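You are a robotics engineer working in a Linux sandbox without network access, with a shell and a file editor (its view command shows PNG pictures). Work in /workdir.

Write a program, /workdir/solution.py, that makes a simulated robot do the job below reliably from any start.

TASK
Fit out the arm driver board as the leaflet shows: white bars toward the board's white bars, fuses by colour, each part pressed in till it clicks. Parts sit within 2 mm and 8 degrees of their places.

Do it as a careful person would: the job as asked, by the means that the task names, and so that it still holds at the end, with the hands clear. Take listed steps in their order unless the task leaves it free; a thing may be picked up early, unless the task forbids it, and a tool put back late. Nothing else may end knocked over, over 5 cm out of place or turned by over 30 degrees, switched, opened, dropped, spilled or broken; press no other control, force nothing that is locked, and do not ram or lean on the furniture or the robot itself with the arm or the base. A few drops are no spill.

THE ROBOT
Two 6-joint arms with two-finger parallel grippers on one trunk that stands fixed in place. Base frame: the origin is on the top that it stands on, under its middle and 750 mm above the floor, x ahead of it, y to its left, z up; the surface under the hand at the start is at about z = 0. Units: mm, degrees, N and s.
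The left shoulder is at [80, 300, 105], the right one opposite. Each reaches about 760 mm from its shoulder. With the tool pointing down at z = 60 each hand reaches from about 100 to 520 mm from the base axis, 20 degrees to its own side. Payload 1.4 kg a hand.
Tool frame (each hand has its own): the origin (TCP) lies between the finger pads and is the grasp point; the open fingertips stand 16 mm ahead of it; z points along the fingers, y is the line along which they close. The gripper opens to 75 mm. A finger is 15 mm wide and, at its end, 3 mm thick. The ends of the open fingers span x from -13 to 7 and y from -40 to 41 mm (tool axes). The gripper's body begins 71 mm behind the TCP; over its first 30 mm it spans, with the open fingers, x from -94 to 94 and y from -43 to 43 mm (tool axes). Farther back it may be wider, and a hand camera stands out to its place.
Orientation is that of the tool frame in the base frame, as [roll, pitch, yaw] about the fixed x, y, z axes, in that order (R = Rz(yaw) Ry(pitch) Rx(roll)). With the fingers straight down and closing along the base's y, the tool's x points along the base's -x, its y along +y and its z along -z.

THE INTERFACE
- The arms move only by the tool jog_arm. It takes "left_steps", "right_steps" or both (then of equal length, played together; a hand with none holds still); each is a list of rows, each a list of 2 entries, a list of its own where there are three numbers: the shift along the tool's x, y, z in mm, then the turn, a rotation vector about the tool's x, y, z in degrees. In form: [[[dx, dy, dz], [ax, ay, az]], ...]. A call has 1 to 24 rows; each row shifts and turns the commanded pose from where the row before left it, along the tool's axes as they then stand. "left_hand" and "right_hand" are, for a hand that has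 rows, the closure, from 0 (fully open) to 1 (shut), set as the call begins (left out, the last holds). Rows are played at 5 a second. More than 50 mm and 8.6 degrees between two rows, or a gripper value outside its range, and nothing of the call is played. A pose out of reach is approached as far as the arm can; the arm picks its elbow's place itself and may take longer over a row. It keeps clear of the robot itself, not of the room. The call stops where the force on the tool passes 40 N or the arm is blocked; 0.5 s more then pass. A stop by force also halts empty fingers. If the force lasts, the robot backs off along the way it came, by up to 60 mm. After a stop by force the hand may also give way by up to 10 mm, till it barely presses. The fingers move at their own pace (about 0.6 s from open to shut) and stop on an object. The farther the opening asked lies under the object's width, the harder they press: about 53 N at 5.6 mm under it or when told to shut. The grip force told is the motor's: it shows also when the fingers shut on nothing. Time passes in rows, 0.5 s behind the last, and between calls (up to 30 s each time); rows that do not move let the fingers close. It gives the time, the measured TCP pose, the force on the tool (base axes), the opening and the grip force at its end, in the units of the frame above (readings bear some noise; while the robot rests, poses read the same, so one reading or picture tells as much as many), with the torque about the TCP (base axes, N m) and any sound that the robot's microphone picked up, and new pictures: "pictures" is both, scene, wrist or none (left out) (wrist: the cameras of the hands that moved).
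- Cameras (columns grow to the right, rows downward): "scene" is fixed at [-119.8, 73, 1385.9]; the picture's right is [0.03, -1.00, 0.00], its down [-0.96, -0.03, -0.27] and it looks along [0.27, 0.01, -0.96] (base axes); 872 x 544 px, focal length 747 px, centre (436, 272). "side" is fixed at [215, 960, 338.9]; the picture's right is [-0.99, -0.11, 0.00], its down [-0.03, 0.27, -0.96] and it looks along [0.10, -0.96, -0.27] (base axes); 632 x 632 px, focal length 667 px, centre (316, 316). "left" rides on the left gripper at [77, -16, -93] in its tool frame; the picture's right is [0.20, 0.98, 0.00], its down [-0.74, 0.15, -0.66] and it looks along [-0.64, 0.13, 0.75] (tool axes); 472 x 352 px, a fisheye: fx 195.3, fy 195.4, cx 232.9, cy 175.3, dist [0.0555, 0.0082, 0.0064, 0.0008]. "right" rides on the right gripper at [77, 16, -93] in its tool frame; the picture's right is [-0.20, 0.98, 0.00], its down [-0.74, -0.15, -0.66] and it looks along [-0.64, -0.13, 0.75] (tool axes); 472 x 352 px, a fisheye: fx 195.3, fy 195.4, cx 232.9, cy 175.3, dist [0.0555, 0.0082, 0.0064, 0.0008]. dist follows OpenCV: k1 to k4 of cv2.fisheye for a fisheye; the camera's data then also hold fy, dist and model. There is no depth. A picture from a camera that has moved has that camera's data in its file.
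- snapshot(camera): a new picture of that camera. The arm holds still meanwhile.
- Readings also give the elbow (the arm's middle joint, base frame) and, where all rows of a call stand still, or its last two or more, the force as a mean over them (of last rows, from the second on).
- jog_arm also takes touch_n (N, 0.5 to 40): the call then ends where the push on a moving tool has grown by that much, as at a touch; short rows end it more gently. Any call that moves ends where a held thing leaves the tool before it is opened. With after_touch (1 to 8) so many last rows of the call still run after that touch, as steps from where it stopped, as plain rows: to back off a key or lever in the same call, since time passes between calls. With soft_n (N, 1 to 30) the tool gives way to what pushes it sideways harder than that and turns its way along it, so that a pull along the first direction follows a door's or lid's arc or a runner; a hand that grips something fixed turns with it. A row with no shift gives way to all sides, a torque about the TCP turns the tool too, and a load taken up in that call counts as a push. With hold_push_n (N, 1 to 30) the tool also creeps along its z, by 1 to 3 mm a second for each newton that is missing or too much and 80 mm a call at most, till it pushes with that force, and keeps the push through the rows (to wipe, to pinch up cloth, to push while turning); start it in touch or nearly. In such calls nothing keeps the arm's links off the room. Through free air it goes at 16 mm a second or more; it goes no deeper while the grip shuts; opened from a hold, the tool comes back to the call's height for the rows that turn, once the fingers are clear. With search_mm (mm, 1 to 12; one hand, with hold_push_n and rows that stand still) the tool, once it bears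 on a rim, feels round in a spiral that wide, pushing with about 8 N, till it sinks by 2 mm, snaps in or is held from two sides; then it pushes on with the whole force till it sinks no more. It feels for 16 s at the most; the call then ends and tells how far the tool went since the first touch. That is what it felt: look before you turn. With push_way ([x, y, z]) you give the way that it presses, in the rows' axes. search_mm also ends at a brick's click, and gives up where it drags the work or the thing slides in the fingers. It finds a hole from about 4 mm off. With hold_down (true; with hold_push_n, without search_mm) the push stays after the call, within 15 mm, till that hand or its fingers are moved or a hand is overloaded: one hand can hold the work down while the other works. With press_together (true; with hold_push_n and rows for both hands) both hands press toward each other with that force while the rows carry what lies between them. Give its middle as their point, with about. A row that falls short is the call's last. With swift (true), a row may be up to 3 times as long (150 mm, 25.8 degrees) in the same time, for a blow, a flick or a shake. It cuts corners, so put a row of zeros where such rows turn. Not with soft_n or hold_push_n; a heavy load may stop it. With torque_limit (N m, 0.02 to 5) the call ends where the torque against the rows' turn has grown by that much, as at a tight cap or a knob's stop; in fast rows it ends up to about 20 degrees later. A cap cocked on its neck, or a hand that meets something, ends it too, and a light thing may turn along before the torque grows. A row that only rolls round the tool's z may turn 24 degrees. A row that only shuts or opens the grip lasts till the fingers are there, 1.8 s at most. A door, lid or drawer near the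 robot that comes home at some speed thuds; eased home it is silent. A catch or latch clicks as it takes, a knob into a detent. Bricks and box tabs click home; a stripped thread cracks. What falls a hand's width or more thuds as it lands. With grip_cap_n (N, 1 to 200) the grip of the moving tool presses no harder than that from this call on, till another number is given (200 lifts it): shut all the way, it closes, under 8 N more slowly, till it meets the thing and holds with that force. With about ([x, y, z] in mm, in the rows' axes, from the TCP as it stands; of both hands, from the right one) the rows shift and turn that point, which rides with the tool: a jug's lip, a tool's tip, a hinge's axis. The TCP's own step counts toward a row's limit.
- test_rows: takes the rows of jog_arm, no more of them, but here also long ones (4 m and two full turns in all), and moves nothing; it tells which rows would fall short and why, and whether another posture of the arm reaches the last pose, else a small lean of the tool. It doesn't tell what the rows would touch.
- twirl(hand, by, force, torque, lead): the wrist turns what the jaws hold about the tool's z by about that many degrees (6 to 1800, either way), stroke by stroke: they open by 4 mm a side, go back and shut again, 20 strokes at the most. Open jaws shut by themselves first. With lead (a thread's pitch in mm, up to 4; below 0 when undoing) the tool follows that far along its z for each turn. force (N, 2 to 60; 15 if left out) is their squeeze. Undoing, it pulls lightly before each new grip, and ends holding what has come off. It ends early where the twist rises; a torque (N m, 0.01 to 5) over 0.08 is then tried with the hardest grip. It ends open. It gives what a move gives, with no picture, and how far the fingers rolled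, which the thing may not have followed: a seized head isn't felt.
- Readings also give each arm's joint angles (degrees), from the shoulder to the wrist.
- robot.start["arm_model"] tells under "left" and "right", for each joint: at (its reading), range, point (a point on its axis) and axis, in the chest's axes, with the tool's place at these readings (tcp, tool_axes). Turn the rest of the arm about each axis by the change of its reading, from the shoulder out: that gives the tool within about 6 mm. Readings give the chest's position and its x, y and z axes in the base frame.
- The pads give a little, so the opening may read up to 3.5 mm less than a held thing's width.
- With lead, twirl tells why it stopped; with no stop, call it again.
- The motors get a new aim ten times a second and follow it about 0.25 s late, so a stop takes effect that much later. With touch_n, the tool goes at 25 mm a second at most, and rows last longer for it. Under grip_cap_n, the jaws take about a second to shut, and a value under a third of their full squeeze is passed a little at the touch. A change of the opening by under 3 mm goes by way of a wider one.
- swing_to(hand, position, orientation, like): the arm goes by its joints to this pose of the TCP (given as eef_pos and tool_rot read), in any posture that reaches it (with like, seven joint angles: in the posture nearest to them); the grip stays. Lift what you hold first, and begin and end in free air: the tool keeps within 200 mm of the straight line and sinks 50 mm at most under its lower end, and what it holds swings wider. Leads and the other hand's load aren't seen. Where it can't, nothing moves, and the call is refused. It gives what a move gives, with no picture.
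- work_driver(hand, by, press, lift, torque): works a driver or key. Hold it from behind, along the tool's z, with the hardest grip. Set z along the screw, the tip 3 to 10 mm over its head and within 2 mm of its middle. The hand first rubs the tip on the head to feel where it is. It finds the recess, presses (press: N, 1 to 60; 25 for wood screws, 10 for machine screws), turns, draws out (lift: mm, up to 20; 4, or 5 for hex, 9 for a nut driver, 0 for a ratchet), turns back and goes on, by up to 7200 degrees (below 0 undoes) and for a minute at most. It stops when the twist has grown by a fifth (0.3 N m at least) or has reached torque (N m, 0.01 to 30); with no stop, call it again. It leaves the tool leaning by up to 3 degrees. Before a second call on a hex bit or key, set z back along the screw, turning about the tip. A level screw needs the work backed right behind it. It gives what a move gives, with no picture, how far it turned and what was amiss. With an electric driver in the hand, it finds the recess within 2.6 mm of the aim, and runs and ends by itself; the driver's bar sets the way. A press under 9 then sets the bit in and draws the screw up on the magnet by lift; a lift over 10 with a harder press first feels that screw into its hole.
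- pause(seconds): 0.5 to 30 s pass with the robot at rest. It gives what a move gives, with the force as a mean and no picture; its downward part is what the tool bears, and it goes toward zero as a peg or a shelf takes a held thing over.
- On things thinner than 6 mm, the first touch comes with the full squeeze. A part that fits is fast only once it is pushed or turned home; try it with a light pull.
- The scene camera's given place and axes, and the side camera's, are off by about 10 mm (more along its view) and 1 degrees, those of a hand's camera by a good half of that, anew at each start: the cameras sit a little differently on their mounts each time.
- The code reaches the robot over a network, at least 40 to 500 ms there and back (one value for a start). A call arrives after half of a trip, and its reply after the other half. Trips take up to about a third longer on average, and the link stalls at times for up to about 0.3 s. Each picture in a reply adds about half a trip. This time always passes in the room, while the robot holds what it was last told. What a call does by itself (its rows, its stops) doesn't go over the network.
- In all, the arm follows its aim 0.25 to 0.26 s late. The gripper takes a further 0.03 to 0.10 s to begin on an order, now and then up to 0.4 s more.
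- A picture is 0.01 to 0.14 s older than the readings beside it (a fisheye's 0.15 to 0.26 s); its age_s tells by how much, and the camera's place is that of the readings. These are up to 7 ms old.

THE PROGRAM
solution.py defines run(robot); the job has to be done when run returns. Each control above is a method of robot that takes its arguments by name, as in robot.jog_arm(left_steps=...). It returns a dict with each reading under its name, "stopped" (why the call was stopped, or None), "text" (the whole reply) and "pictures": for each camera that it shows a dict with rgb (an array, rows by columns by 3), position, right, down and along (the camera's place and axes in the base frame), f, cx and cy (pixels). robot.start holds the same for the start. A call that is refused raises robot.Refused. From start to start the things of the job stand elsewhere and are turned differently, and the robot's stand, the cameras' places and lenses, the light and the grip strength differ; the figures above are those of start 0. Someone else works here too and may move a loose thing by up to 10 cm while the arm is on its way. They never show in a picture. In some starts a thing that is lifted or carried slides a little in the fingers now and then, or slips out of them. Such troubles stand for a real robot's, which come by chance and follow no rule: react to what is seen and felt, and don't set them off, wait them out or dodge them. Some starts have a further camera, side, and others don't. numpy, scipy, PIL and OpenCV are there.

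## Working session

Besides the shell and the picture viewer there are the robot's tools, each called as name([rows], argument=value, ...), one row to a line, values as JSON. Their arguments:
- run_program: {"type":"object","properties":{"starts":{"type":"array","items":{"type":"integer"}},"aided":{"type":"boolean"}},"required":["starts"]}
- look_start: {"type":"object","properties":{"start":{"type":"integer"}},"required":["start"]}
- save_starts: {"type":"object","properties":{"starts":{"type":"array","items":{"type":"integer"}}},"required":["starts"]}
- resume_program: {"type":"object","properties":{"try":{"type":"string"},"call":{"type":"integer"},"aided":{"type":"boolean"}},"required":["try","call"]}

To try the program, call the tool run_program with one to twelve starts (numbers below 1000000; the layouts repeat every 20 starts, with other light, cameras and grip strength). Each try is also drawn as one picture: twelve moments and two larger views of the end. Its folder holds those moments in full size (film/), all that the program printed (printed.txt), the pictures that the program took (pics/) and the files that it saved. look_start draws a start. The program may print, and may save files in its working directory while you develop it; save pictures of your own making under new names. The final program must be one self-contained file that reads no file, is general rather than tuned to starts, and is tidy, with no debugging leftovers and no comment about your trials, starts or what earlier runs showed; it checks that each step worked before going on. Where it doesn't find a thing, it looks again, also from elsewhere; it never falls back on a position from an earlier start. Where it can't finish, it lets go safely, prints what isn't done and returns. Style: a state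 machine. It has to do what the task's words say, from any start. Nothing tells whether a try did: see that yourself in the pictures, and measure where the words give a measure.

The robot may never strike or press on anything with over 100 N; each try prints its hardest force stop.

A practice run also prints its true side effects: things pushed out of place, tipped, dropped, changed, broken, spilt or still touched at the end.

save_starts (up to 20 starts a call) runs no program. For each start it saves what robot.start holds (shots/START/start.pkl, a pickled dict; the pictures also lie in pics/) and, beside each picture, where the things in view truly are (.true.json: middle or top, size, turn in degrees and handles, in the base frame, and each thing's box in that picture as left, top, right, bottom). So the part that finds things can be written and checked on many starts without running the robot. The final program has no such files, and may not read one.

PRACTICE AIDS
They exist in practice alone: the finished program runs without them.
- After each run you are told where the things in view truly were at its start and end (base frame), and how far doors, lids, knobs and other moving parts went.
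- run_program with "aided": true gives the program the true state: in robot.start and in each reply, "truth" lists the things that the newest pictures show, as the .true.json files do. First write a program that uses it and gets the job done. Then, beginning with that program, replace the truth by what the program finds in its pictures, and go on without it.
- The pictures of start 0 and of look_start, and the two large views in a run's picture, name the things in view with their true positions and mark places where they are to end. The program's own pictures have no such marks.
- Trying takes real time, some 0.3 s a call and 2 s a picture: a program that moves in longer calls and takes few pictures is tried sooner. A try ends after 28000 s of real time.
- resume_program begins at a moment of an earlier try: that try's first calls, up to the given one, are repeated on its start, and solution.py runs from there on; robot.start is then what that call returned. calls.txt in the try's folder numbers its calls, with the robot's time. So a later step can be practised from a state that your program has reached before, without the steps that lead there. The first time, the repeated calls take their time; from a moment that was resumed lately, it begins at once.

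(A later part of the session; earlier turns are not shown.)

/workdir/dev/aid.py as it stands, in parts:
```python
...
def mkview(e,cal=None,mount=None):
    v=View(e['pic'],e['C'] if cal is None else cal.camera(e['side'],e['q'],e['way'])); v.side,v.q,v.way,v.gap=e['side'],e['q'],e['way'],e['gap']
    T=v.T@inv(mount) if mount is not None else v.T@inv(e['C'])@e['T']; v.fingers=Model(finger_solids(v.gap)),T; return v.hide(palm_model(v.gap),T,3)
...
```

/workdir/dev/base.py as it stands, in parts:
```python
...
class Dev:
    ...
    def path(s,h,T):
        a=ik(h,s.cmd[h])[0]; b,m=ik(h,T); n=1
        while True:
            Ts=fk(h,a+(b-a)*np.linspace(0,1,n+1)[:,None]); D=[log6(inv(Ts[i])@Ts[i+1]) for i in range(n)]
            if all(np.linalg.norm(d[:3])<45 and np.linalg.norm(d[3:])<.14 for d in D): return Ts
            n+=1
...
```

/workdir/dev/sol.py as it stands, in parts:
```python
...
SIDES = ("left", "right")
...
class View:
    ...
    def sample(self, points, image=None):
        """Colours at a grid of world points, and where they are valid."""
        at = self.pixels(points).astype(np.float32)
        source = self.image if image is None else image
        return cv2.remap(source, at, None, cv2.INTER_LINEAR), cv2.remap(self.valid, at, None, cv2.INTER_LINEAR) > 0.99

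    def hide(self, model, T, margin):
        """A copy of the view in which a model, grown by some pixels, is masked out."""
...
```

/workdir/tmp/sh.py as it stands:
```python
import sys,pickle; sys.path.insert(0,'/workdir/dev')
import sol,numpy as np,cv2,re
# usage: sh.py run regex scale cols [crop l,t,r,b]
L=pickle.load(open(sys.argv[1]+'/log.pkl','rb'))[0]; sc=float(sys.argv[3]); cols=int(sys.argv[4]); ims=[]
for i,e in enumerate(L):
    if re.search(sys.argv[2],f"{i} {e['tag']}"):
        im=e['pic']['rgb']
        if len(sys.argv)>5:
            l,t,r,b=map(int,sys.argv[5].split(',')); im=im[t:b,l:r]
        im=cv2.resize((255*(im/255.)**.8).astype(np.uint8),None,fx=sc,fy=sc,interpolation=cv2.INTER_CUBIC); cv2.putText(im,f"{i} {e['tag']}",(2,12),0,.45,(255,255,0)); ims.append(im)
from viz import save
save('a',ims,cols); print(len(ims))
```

run_program(starts=[5,17,13,3,10,19], aided=true)

```text
start 5: the program ran to its end; ended at 220 s after 68 calls; force stops 0; side effects: none; picture: runs/010_start5/film.png
truly, at the start (base frame, mm): arm driver board middle [254.0, 49.0, 13.0], turned -10.0 degrees; purple driver module middle [434.0, 216.0, 18.0], turned -46.0 degrees; purple driver module middle [231.0, 295.0, 18.0], turned -16.0 degrees; purple driver module middle [287.0, 304.0, 18.0], turned 90.0 degrees; purple driver module middle [379.0, 420.0, 18.0], turned 10.0 degrees; black processor module middle [269.0, 401.0, 12.0], turned -104.0 degrees; blue display module middle [493.0, 309.0, 8.0], turned 24.0 degrees; orange relay middle [122.0, -165.0, 17.0], turned -124.0 degrees; green terminal plug middle [102.0, -39.0, 12.0], turned -138.0 degrees; orange relay middle [394.0, -117.0, 21.0], turned 163.0 degrees; green terminal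 plug middle [424.0, -272.0, 16.0], turned -8.0 degrees; red fuse middle [206.0, -288.0, 6.0], turned 91.0 degrees; blue fuse middle [208.0, -352.0, 6.0], turned -180.0 degrees; yellow fuse middle [241.0, -170.0, 6.0], turned -55.0 degrees; modules tray middle [310.0, 325.0, 21.0], turned -90.0 degrees; fuses and relays tray middle [310.0, -225.0, 21.0], turned -90.0 degrees
truly, at the end (base frame, mm): arm driver board middle [254.0, 49.0, 13.0], turned -10.0 degrees; purple driver module middle [434.0, 216.0, 18.0], turned -46.0 degrees; purple driver module middle [231.0, 295.0, 18.0], turned -16.0 degrees; purple driver module middle [287.0, 304.0, 18.0], turned 90.0 degrees; purple driver module middle [379.0, 420.0, 18.0], turned 10.0 degrees; black processor module middle [269.0, 401.0, 12.0], turned -104.0 degrees; blue display module middle [493.0, 309.0, 8.0], turned 24.0 degrees; orange relay middle [122.0, -165.0, 17.0], turned -124.0 degrees; green terminal plug middle [102.0, -39.0, 12.0], turned -138.0 degrees; orange relay middle [394.0, -117.0, 21.0], turned 163.0 degrees; green terminal plug middle [424.0, -272.0, 16.0], turned -8.0 degrees; red fuse middle [206.0, -288.0, 6.0], turned 91.0 degrees; blue fuse middle [208.0, -352.0, 6.0], turned -180.0 degrees; yellow fuse middle [241.0, -170.0, 6.0], turned -55.0 degrees; red plug middle [244.0, -498.0, 10.0], turned 180.0 degrees; green plug middle [282.0, -497.0, 11.0], turned 180.0 degrees
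left coverage [0.   0.22 0.56 0.85]
right coverage [0.09 0.19 0.59 0.83]
left cost 0.83 [ 0.91 -1.89  0.67 -0.13  0.28 -0.12]
left cost 0.82 [-1.3  -1.28  0.58 -0.18  0.33  0.11]
mount [-1.37 -5.47  2.2   0.11  0.03  0.12]
right cost 0.85 [ 1.32  0.26  0.62 -0.61 -0.47  0.21]
right cost 0.83 [-0.78  0.17  0.55  0.4   0.16  0.26]
mount [ 2.12 -0.53 -8.36 -0.21 -0.11 -0.46]

start 17: the program ran to its end; ended at 217 s after 66 calls; force stops 0; side effects: none; picture: runs/010_start17/film.png
truly, at the start (base frame, mm): arm driver board middle [272.0, -102.0, 13.0], turned -100.0 degrees; purple driver module middle [426.0, -44.0, 14.0], turned -33.0 degrees; purple driver module middle [538.0, 265.0, 12.0], turned -7.0 degrees; purple driver module middle [179.0, 187.0, 14.0], turned 15.0 degrees; purple driver module middle [251.0, 91.0, 19.0], turned 136.0 degrees; black processor module middle [257.0, 286.0, 13.0], turned -78.0 degrees; blue display module middle [424.0, 288.0, 12.0], turned -25.0 degrees; orange relay middle [441.0, -459.0, 21.0], turned 156.0 degrees; green terminal plug middle [476.0, -150.0, 12.0], turned 14.0 degrees; orange relay middle [467.0, -285.0, 12.0], turned -50.0 degrees; green terminal plug middle [430.0, -275.0, 16.0], turned -23.0 degrees; red fuse middle [230.0, -370.0, 6.0], turned -119.0 degrees; blue fuse middle [271.0, -494.0, 6.0], turned -61.0 degrees; yellow fuse middle [239.0, -320.0, 6.0], turned 158.0 degrees; fuses and relays tray middle [344.0, -387.0, 21.0], turned -95.0 degrees; modules tray middle [360.0, 175.0, 21.0], turned -90.0 degrees
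truly, at the end (base frame, mm): arm driver board middle [272.0, -102.0, 13.0], turned -100.0 degrees; purple driver module middle [426.0, -44.0, 14.0], turned -33.0 degrees; purple driver module middle [538.0, 265.0, 12.0], turned -7.0 degrees; purple driver module middle [179.0, 187.0, 14.0], turned 15.0 degrees; purple driver module middle [251.0, 91.0, 19.0], turned 136.0 degrees; black processor module middle [257.0, 286.0, 13.0], turned -78.0 degrees; blue display module middle [361.0, 263.0, 12.0], turned -36.0 degrees; orange relay middle [441.0, -459.0, 21.0], turned 156.0 degrees; green terminal plug middle [476.0, -150.0, 12.0], turned 14.0 degrees; orange relay middle [467.0, -285.0, 12.0], turned -50.0 degrees; green terminal plug middle [430.0, -275.0, 16.0], turned -23.0 degrees; red fuse middle [230.0, -370.0, 6.0], turned -119.0 degrees; blue fuse middle [271.0, -494.0, 6.0], turned -61.0 degrees; yellow fuse middle [239.0, -320.0, 6.0], turned 158.0 degrees; blue t-shirt middle [311.0, 472.0, 28.0], its own corners (two of the hem, then the upper outer ends) [[252.0, 420.0, 2.0], [290.0, 508.0, 1.0], [369.0, 408.0, 1.0], [327.0, 425.0, 37.0]], the middle of its top edge [335.0, 435.0, 29.0], 22% lying open; red plug middle [250.0, -648.0, 10.0], turned -180.0 degrees
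left coverage [0.07 0.28 0.53 0.81]
right coverage [0.09 0.2  0.59 0.81]
left cost 0.56 [-0.48 -2.22 -0.05 -0.05  0.33  0.5 ]
left cost 0.69 [ 1.18 -1.82 -0.77 -2.04 -0.54  0.44]
mount [ 2.06 -1.99 13.19  0.4  -0.21 -0.01]
right cost 1.05 [ 0.61  2.06  0.51  0.28  0.08 -0.21]
right cost 0.67 [ 0.91 -0.12 -1.3  -0.19 -0.2   0.03]
mount [ 8.27  4.5  -1.9   0.37  0.14 -0.05]

start 13: the program ran to its end; ended at 300 s after 81 calls; force stops 0; side effects: none; picture: runs/010_start13/film.png
truly, at the start (base frame, mm): arm driver board middle [369.0, -111.0, 13.0], turned -12.0 degrees; purple driver module middle [384.0, 82.0, 18.0], turned -66.0 degrees; purple driver module middle [167.0, -82.0, 14.0], turned 131.0 degrees; purple driver module middle [180.0, 101.0, 14.0], turned 42.0 degrees; purple driver module middle [328.0, 289.0, 18.0], turned 25.0 degrees; black processor module middle [260.0, 143.0, 13.0], turned -12.0 degrees; blue display module middle [465.0, 297.0, 12.0], turned -90.0 degrees; orange relay middle [373.0, -489.0, 21.0], turned -165.0 degrees; green terminal plug middle [129.0, -136.0, 12.0], turned 95.0 degrees; orange relay middle [206.0, -389.0, 19.0], turned 0.0 degrees; green terminal plug middle [224.0, -92.0, 12.0], turned -36.0 degrees; red fuse middle [299.0, -409.0, 6.0], turned 93.0 degrees; blue fuse middle [237.0, -446.0, 6.0], turned -153.0 degrees; yellow fuse middle [252.0, -271.0, 6.0], turned 113.0 degrees; fuses and relays tray middle [360.0, -375.0, 21.0], turned -90.0 degrees; modules tray middle [360.0, 175.0, 21.0], turned -90.0 degrees
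truly, at the end (base frame, mm): arm driver board middle [369.0, -111.0, 13.0], turned -12.0 degrees; purple driver module middle [384.0, 82.0, 18.0], turned -66.0 degrees; purple driver module middle [167.0, -82.0, 14.0], turned 131.0 degrees; purple driver module middle [151.0, 41.0, 14.0], turned -84.0 degrees; purple driver module middle [328.0, 289.0, 18.0], turned 25.0 degrees; black processor module middle [260.0, 143.0, 13.0], turned -12.0 degrees; blue display module middle [465.0, 297.0, 12.0], turned -90.0 degrees; orange relay middle [404.0, -483.0, 15.0], turned -180.0 degrees; green terminal plug middle [129.0, -136.0, 12.0], turned 95.0 degrees; orange relay middle [218.0, -388.0, 19.0], turned 4.0 degrees; green terminal plug middle [224.0, -92.0, 12.0], turned -36.0 degrees; red fuse middle [310.0, -403.0, 6.0], turned 97.0 degrees; blue fuse middle [251.0, -443.0, 6.0], turned -149.0 degrees; yellow fuse middle [256.0, -267.0, 6.0], turned 117.0 degrees; blue t-shirt middle [311.0, 472.0, 28.0], its own corners (two of the hem, then the upper outer ends) [[252.0, 420.0, 2.0], [290.0, 508.0, 1.0], [369.0, 408.0, 1.0], [327.0, 425.0, 37.0]], the middle of its top edge [335.0, 435.0, 29.0], 22% lying open; red plug middle [250.0, -648.0, 10.0], turned -180.0 degrees
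left coverage [0.   0.26 0.55 0.84]
right coverage [0.1  0.2  0.6  0.82]
left cost 0.94 [11.09  1.29 -8.68  6.81  2.8  -4.47]
left cost 0.67 [ -0.93  -7.88 -20.74   6.49   3.81  -3.24]
mount [-0.96  5.05 -7.8   0.22  0.08  0.12]
right cost 0.97 [-4.17 -5.18  3.44  2.92 -0.37 -5.47]
right cost 0.65 [ -2.2  -11.58   5.24   5.21  -1.11  -3.77]
mount [-4.54 10.76  6.62  0.39  0.09 -0.68]

start 3: the program crashed; ended at 193 s after 57 calls; force stops 0; side effects: hub tray b is still touched; picture: runs/010_start3/film.png
truly, at the start (base frame, mm): arm driver board middle [366.0, -63.0, 13.0], turned -19.0 degrees; purple driver module middle [228.0, 151.0, 18.0], turned 48.0 degrees; purple driver module middle [106.0, -58.0, 14.0], turned 18.0 degrees; purple driver module middle [568.0, 214.0, 14.0], turned 55.0 degrees; purple driver module middle [383.0, 353.0, 18.0], turned -127.0 degrees; black processor module middle [332.0, 112.0, 11.0], turned -5.0 degrees; blue display module middle [197.0, 68.0, 8.0], turned 173.0 degrees; orange relay middle [343.0, -355.0, 21.0], turned 2.0 degrees; green terminal plug middle [181.0, -255.0, 12.0], turned 28.0 degrees; orange relay middle [325.0, -468.0, 21.0], turned -163.0 degrees; green terminal plug middle [285.0, -195.0, 16.0], turned -64.0 degrees; red fuse middle [347.0, -460.0, 6.0], turned -59.0 degrees; blue fuse middle [173.0, -369.0, 2.0], turned 43.0 degrees; yellow fuse middle [239.0, -458.0, 6.0], turned 118.0 degrees; modules tray middle [338.0, 253.0, 21.0], turned -85.0 degrees; blue plug middle [212.0, -599.0, 9.0], turned -180.0 degrees
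truly, at the end (base frame, mm): arm driver board middle [366.0, -63.0, 13.0], turned -19.0 degrees; purple driver module middle [228.0, 151.0, 18.0], turned 48.0 degrees; purple driver module middle [106.0, -58.0, 14.0], turned 18.0 degrees; purple driver module middle [568.0, 214.0, 14.0], turned 55.0 degrees; purple driver module middle [383.0, 353.0, 18.0], turned -127.0 degrees; black processor module middle [332.0, 112.0, 11.0], turned -5.0 degrees; blue display module middle [197.0, 68.0, 8.0], turned 173.0 degrees; orange relay middle [343.0, -355.0, 21.0], turned 2.0 degrees; green terminal plug middle [181.0, -255.0, 12.0], turned 28.0 degrees; orange relay middle [325.0, -468.0, 21.0], turned -163.0 degrees; green terminal plug middle [285.0, -195.0, 16.0], turned -64.0 degrees; red fuse middle [347.0, -460.0, 6.0], turned -59.0 degrees; blue fuse middle [173.0, -369.0, 2.0], turned 43.0 degrees; yellow fuse middle [239.0, -458.0, 6.0], turned 118.0 degrees; blue t-shirt middle [311.0, 522.0, 28.0], its own corners (two of the hem, then the upper outer ends) [[252.0, 470.0, 2.0], [290.0, 558.0, 1.0], [369.0, 458.0, 1.0], [327.0, 475.0, 37.0]], the middle of its top edge [335.0, 485.0, 29.0], 22% lying open; fuses and relays tray middle [365.0, -327.0, 21.0], turned 0.0 degrees
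left coverage [0.   0.22 0.56 0.82]
right coverage [0.08 0.3  0.54 0.82]
left cost 0.39 [ 1.72  1.94 -1.18 -0.48 -0.87 -0.37]
left cost 0.61 [ 2.45  0.15 -1.1   0.45 -0.36  0.38]
mount [ 0.01 -0.39 -0.02 -0.15  0.13  0.09]
right cost 0.74 [ 1.5  11.74 -0.74 -5.98  0.72  0.45]
right cost 0.46 [10.94  3.82 -1.3  -2.81 -0.61  0.31]
mount [-2.44  0.09  5.61 -0.22  0.06 -0.01]
   ! right hand out of reach, approached as far as the arm can : row 7 (row 7: the arm would meet the robot's body; short by 2.0 mm and 6.0 degrees)
Traceback (most recent call last):
  File "/workdir/dev/e3.py", line 16, in run
    s.near(a,p,2,'near '+t['name'],(110,260),thing=t)
    ~~~~~~^^^^^^^^^^^^^^^^^^^^^^^^^^^^^^^^^^^^^^^^^^^
  File "/workdir/dev/aid2.py", line 55, in near
    v=mv.look_from_best(a,q,sc,10); w=v.T[:3,3]-p; dirs.append(w/np.linalg.norm(w)); s.keep(a,tag); s.log[-1].update(k)
  File "/workdir/dev/sol.py", line 935, in look_from_best
    return self.travel(arm, q[i], still=2, pictures="wrist")
           ~~~~~~~~~~~^^^^^^^^^^^^^^^^^^^^^^^^^^^^^^^^^^^^^^
  File "/workdir/dev/sol.py", line 906, in travel
    return arm.follow(self.route(arm, goal, options.get("gap")), **options)
           ~~~~~~~~~~^^^^^^^^^^^^^^^^^^^^^^^^^^^^^^^^^^^^^^^^^^^^^^^^^^^^^^
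  File "/workdir/dev/sol.py", line 690, in follow
    self.send(commands + commands[-1:] * still, **options)
    ~~~~~~~~~^^^^^^^^^^^^^^^^^^^^^^^^^^^^^^^^^^^^^^^^^^^^^
  File "/workdir/dev/sol.py", line 678, in send
    raise Stopped(self.reply["stopped"] or "out of reach")
sol.Stopped: out of reach

start 10: the program ran to its end; ended at 223 s after 67 calls; force stops 0; side effects: none; picture: runs/010_start10/film.png
truly, at the start (base frame, mm): arm driver board middle [276.0, -189.0, 13.0], turned -85.0 degrees; purple driver module middle [309.0, 126.0, 18.0], turned -28.0 degrees; purple driver module middle [307.0, 30.0, 18.0], turned -18.0 degrees; purple driver module middle [177.0, 108.0, 14.0], turned 161.0 degrees; purple driver module middle [319.0, 194.0, 19.0], turned 126.0 degrees; black processor module middle [396.0, 151.0, 12.0], turned 134.0 degrees; blue display module middle [458.0, 142.0, 12.0], turned -80.0 degrees; orange relay middle [431.0, -266.0, 17.0], turned -40.0 degrees; green terminal plug middle [176.0, -352.0, 12.0], turned -179.0 degrees; orange relay middle [386.0, -584.0, 21.0], turned -163.0 degrees; green terminal plug middle [241.0, -441.0, 16.0], turned -100.0 degrees; red fuse middle [230.0, -494.0, 6.0], turned 27.0 degrees; blue fuse middle [275.0, -596.0, 6.0], turned -102.0 degrees; yellow fuse middle [288.0, -439.0, 6.0], turned 76.0 degrees; blue t-shirt middle [311.0, 372.0, 28.0], its own corners (two of the hem, then the upper outer ends) [[252.0, 320.0, 2.0], [290.0, 408.0, 1.0], [369.0, 308.0, 1.0], [327.0, 325.0, 37.0]], the middle of its top edge [335.0, 335.0, 29.0], 22% lying open; fuses and relays tray middle [360.0, -475.0, 21.0], turned -90.0 degrees
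truly, at the end (base frame, mm): arm driver board middle [211.0, -222.0, 13.0], turned -87.0 degrees; purple driver module middle [327.0, 130.0, 18.0], turned -29.0 degrees; purple driver module middle [324.0, 35.0, 18.0], turned -19.0 degrees; purple driver module middle [177.0, 108.0, 14.0], turned 161.0 degrees; purple driver module middle [337.0, 198.0, 19.0], turned 125.0 degrees; black processor module middle [415.0, 154.0, 12.0], turned 133.0 degrees; blue display module middle [477.0, 144.0, 12.0], turned -81.0 degrees; orange relay middle [431.0, -266.0, 17.0], turned -40.0 degrees; green terminal plug middle [176.0, -352.0, 12.0], turned -179.0 degrees; orange relay middle [386.0, -584.0, 21.0], turned -163.0 degrees; green terminal plug middle [241.0, -441.0, 16.0], turned -100.0 degrees; red fuse middle [230.0, -494.0, 6.0], turned 27.0 degrees; blue fuse middle [275.0, -596.0, 6.0], turned -102.0 degrees; yellow fuse middle [288.0, -439.0, 6.0], turned 76.0 degrees; blue t-shirt middle [311.0, 372.0, 28.0], its own corners (two of the hem, then the upper outer ends) [[252.0, 320.0, 2.0], [290.0, 408.0, 1.0], [369.0, 308.0, 1.0], [327.0, 325.0, 37.0]], the middle of its top edge [335.0, 335.0, 29.0], 22% lying open; fuses and relays tray middle [360.0, -475.0, 21.0], turned -90.0 degrees
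left coverage [0.   0.23 0.55 0.86]
right coverage [0.08 0.31 0.54 0.82]
left cost 0.94 [ 18.82 -19.82 -28.16 -33.14  -0.21   2.25]
left cost 1.09 [  6.69  -6.19 -40.36  -3.81   3.5    0.36]
mount [ 4.94 -1.58  4.09 -0.06  0.01  0.58]
right cost 0.95 [-12.09 -21.07 -10.73 -30.72  19.56  19.63]
right cost 0.86 [  7.83  -1.17  -0.09   3.68 -13.9   -1.15]
mount [ 0.7   0.92 -3.89 -0.01  0.03 -0.22]

start 19: the program ran to its end; ended at 231 s after 67 calls; force stops 0; side effects: none; picture: runs/010_start19/film.png
truly, at the start (base frame, mm): arm driver board middle [295.0, -92.0, 13.0], turned -95.0 degrees; purple driver module middle [398.0, 113.0, 18.0], turned -174.0 degrees; purple driver module middle [471.0, 141.0, 18.0], turned 157.0 degrees; purple driver module middle [387.0, 201.0, 19.0], turned -45.0 degrees; purple driver module middle [473.0, -161.0, 14.0], turned -51.0 degrees; black processor module middle [155.0, 93.0, 8.0], turned 102.0 degrees; blue display module middle [309.0, 295.0, 12.0], turned -162.0 degrees; orange relay middle [242.0, -496.0, 21.0], turned -52.0 degrees; green terminal plug middle [416.0, -20.0, 12.0], turned 26.0 degrees; orange relay middle [332.0, -328.0, 21.0], turned 0.0 degrees; green terminal plug middle [437.0, -356.0, 16.0], turned 13.0 degrees; red fuse middle [173.0, -359.0, 2.0], turned 15.0 degrees; blue fuse middle [201.0, -421.0, 7.0], turned -104.0 degrees; yellow fuse middle [234.0, -308.0, 6.0], turned -76.0 degrees; fuses and relays tray middle [360.0, -375.0, 21.0], turned -90.0 degrees; modules tray middle [360.0, 175.0, 21.0], turned -90.0 degrees
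truly, at the end (base frame, mm): arm driver board middle [295.0, -92.0, 13.0], turned -95.0 degrees; purple driver module middle [398.0, 113.0, 18.0], turned -174.0 degrees; purple driver module middle [471.0, 141.0, 18.0], turned 157.0 degrees; purple driver module middle [387.0, 201.0, 19.0], turned -45.0 degrees; purple driver module middle [473.0, -161.0, 14.0], turned -51.0 degrees; black processor module middle [155.0, 93.0, 8.0], turned 102.0 degrees; blue display module middle [309.0, 295.0, 12.0], turned -162.0 degrees; orange relay middle [242.0, -496.0, 21.0], turned -52.0 degrees; green terminal plug middle [416.0, -20.0, 12.0], turned 26.0 degrees; orange relay middle [332.0, -328.0, 21.0], turned 0.0 degrees; green terminal plug middle [437.0, -356.0, 16.0], turned 13.0 degrees; red fuse middle [173.0, -359.0, 2.0], turned 15.0 degrees; blue fuse middle [201.0, -421.0, 7.0], turned -104.0 degrees; yellow fuse middle [234.0, -308.0, 6.0], turned -76.0 degrees; blue t-shirt middle [311.0, 472.0, 28.0], its own corners (two of the hem, then the upper outer ends) [[252.0, 420.0, 2.0], [290.0, 508.0, 1.0], [369.0, 408.0, 1.0], [327.0, 425.0, 37.0]], the middle of its top edge [335.0, 435.0, 29.0], 22% lying open; red plug middle [250.0, -648.0, 10.0], turned -180.0 degrees
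left coverage [0.   0.23 0.56 0.85]
right coverage [0.   0.21 0.58 0.89]
left cost 0.95 [-2.17 -0.94 -0.47 -0.54  0.28  0.22]
left cost 1.08 [-1.45 -1.17 -0.62  0.22 -0.39  0.09]
mount [-2.49 -2.87 -9.09  0.    0.09 -0.17]
right cost 0.98 [-0.45  1.22  0.34 -0.14 -0.11  0.01]
right cost 0.96 [-0.33  0.98 -0.04  0.54 -0.18 -0.07]
mount [ 2.22  4.12 -5.01  0.06  0.2  -0.26]
```

```bash
cd /workdir; export OMP_NUM_THREADS=1 OPENBLAS_NUM_THREADS=1
cat > tmp/f.py <<'EOF'
import sys,glob; sys.path.insert(0,'/workdir/dev')
from aid2 import *
for r in ['009_start2','010_start5','010_start17','010_start19','010_start13']:
    L,cal,mounts=pickle.load(open(f'runs/{r}/log.pkl','rb'))
    for side in SIDES:
        out=[]
        for e in L:
            if e['side']!=side or e['tag'] not in('survey','board'): continue
            v=mkview(e,cal,mounts[side]); v=v.hide(*v.fingers,4)
            P=np.array([[(x,y,0) for x in range(110,190,8) for y in range(-230,230,8)]],float); c,ok=v.sample(P)
            if ok.sum()>150: out.append(np.median(c[ok],0))
        o=np.log(np.array(out)+.05); print(r,side,len(o),'rgb',np.median(out,0),'l sd %.2f'%o.mean(1).std(),'r-g %.3f %.3f'%((o[:,0]-o[:,1]).mean(),(o[:,0]-o[:,1]).std()),'g-b %.3f %.3f'%((o[:,1]-o[:,2]).mean(),(o[:,1]-o[:,2]).std()))
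EOF
python tmp/f.py; tail -4 runs/010_start3/calls.txt | cut -c1-300; python tmp/sh.py runs/010_start13 'board' 0.6 6
```

```text
009_start2 left 7 rgb [0.63 0.62 0.6 ] l sd 0.08 r-g 0.011 0.004 g-b 0.033 0.003
009_start2 right 9 rgb [0.65 0.66 0.63] l sd 0.10 r-g -0.012 0.005 g-b 0.047 0.003
010_start5 left 11 rgb [0.49 0.53 0.5 ] l sd 0.38 r-g -0.089 0.066 g-b 0.033 0.091
010_start5 right 11 rgb [0.52 0.51 0.46] l sd 0.14 r-g 0.008 0.008 g-b 0.099 0.014
010_start17 left 9 rgb [0.43 0.42 0.4 ] l sd 0.11 r-g 0.022 0.006 g-b 0.062 0.007
010_start17 right 10 rgb [0.58 0.57 0.52] l sd 0.11 r-g 0.027 0.005 g-b 0.062 0.013
010_start19 left 10 rgb [0.84 0.86 0.83] l sd 0.35 r-g -0.029 0.017 g-b 0.011 0.074
010_start19 right 10 rgb [0.69 0.72 0.69] l sd 0.05 r-g -0.042 0.002 g-b 0.033 0.003
010_start13 left 8 rgb [0.55 0.55 0.54] l sd 0.06 r-g -0.013 0.006 g-b 0.035 0.006
010_start13 right 8 rgb [0.61 0.63 0.6 ] l sd 0.06 r-g -0.025 0.001 g-b 0.044 0.004
54 186.3 s jog_arm
55 188.9 s jog_arm
56 191.1 s jog_arm
57 193.3 s jog_arm
12
```

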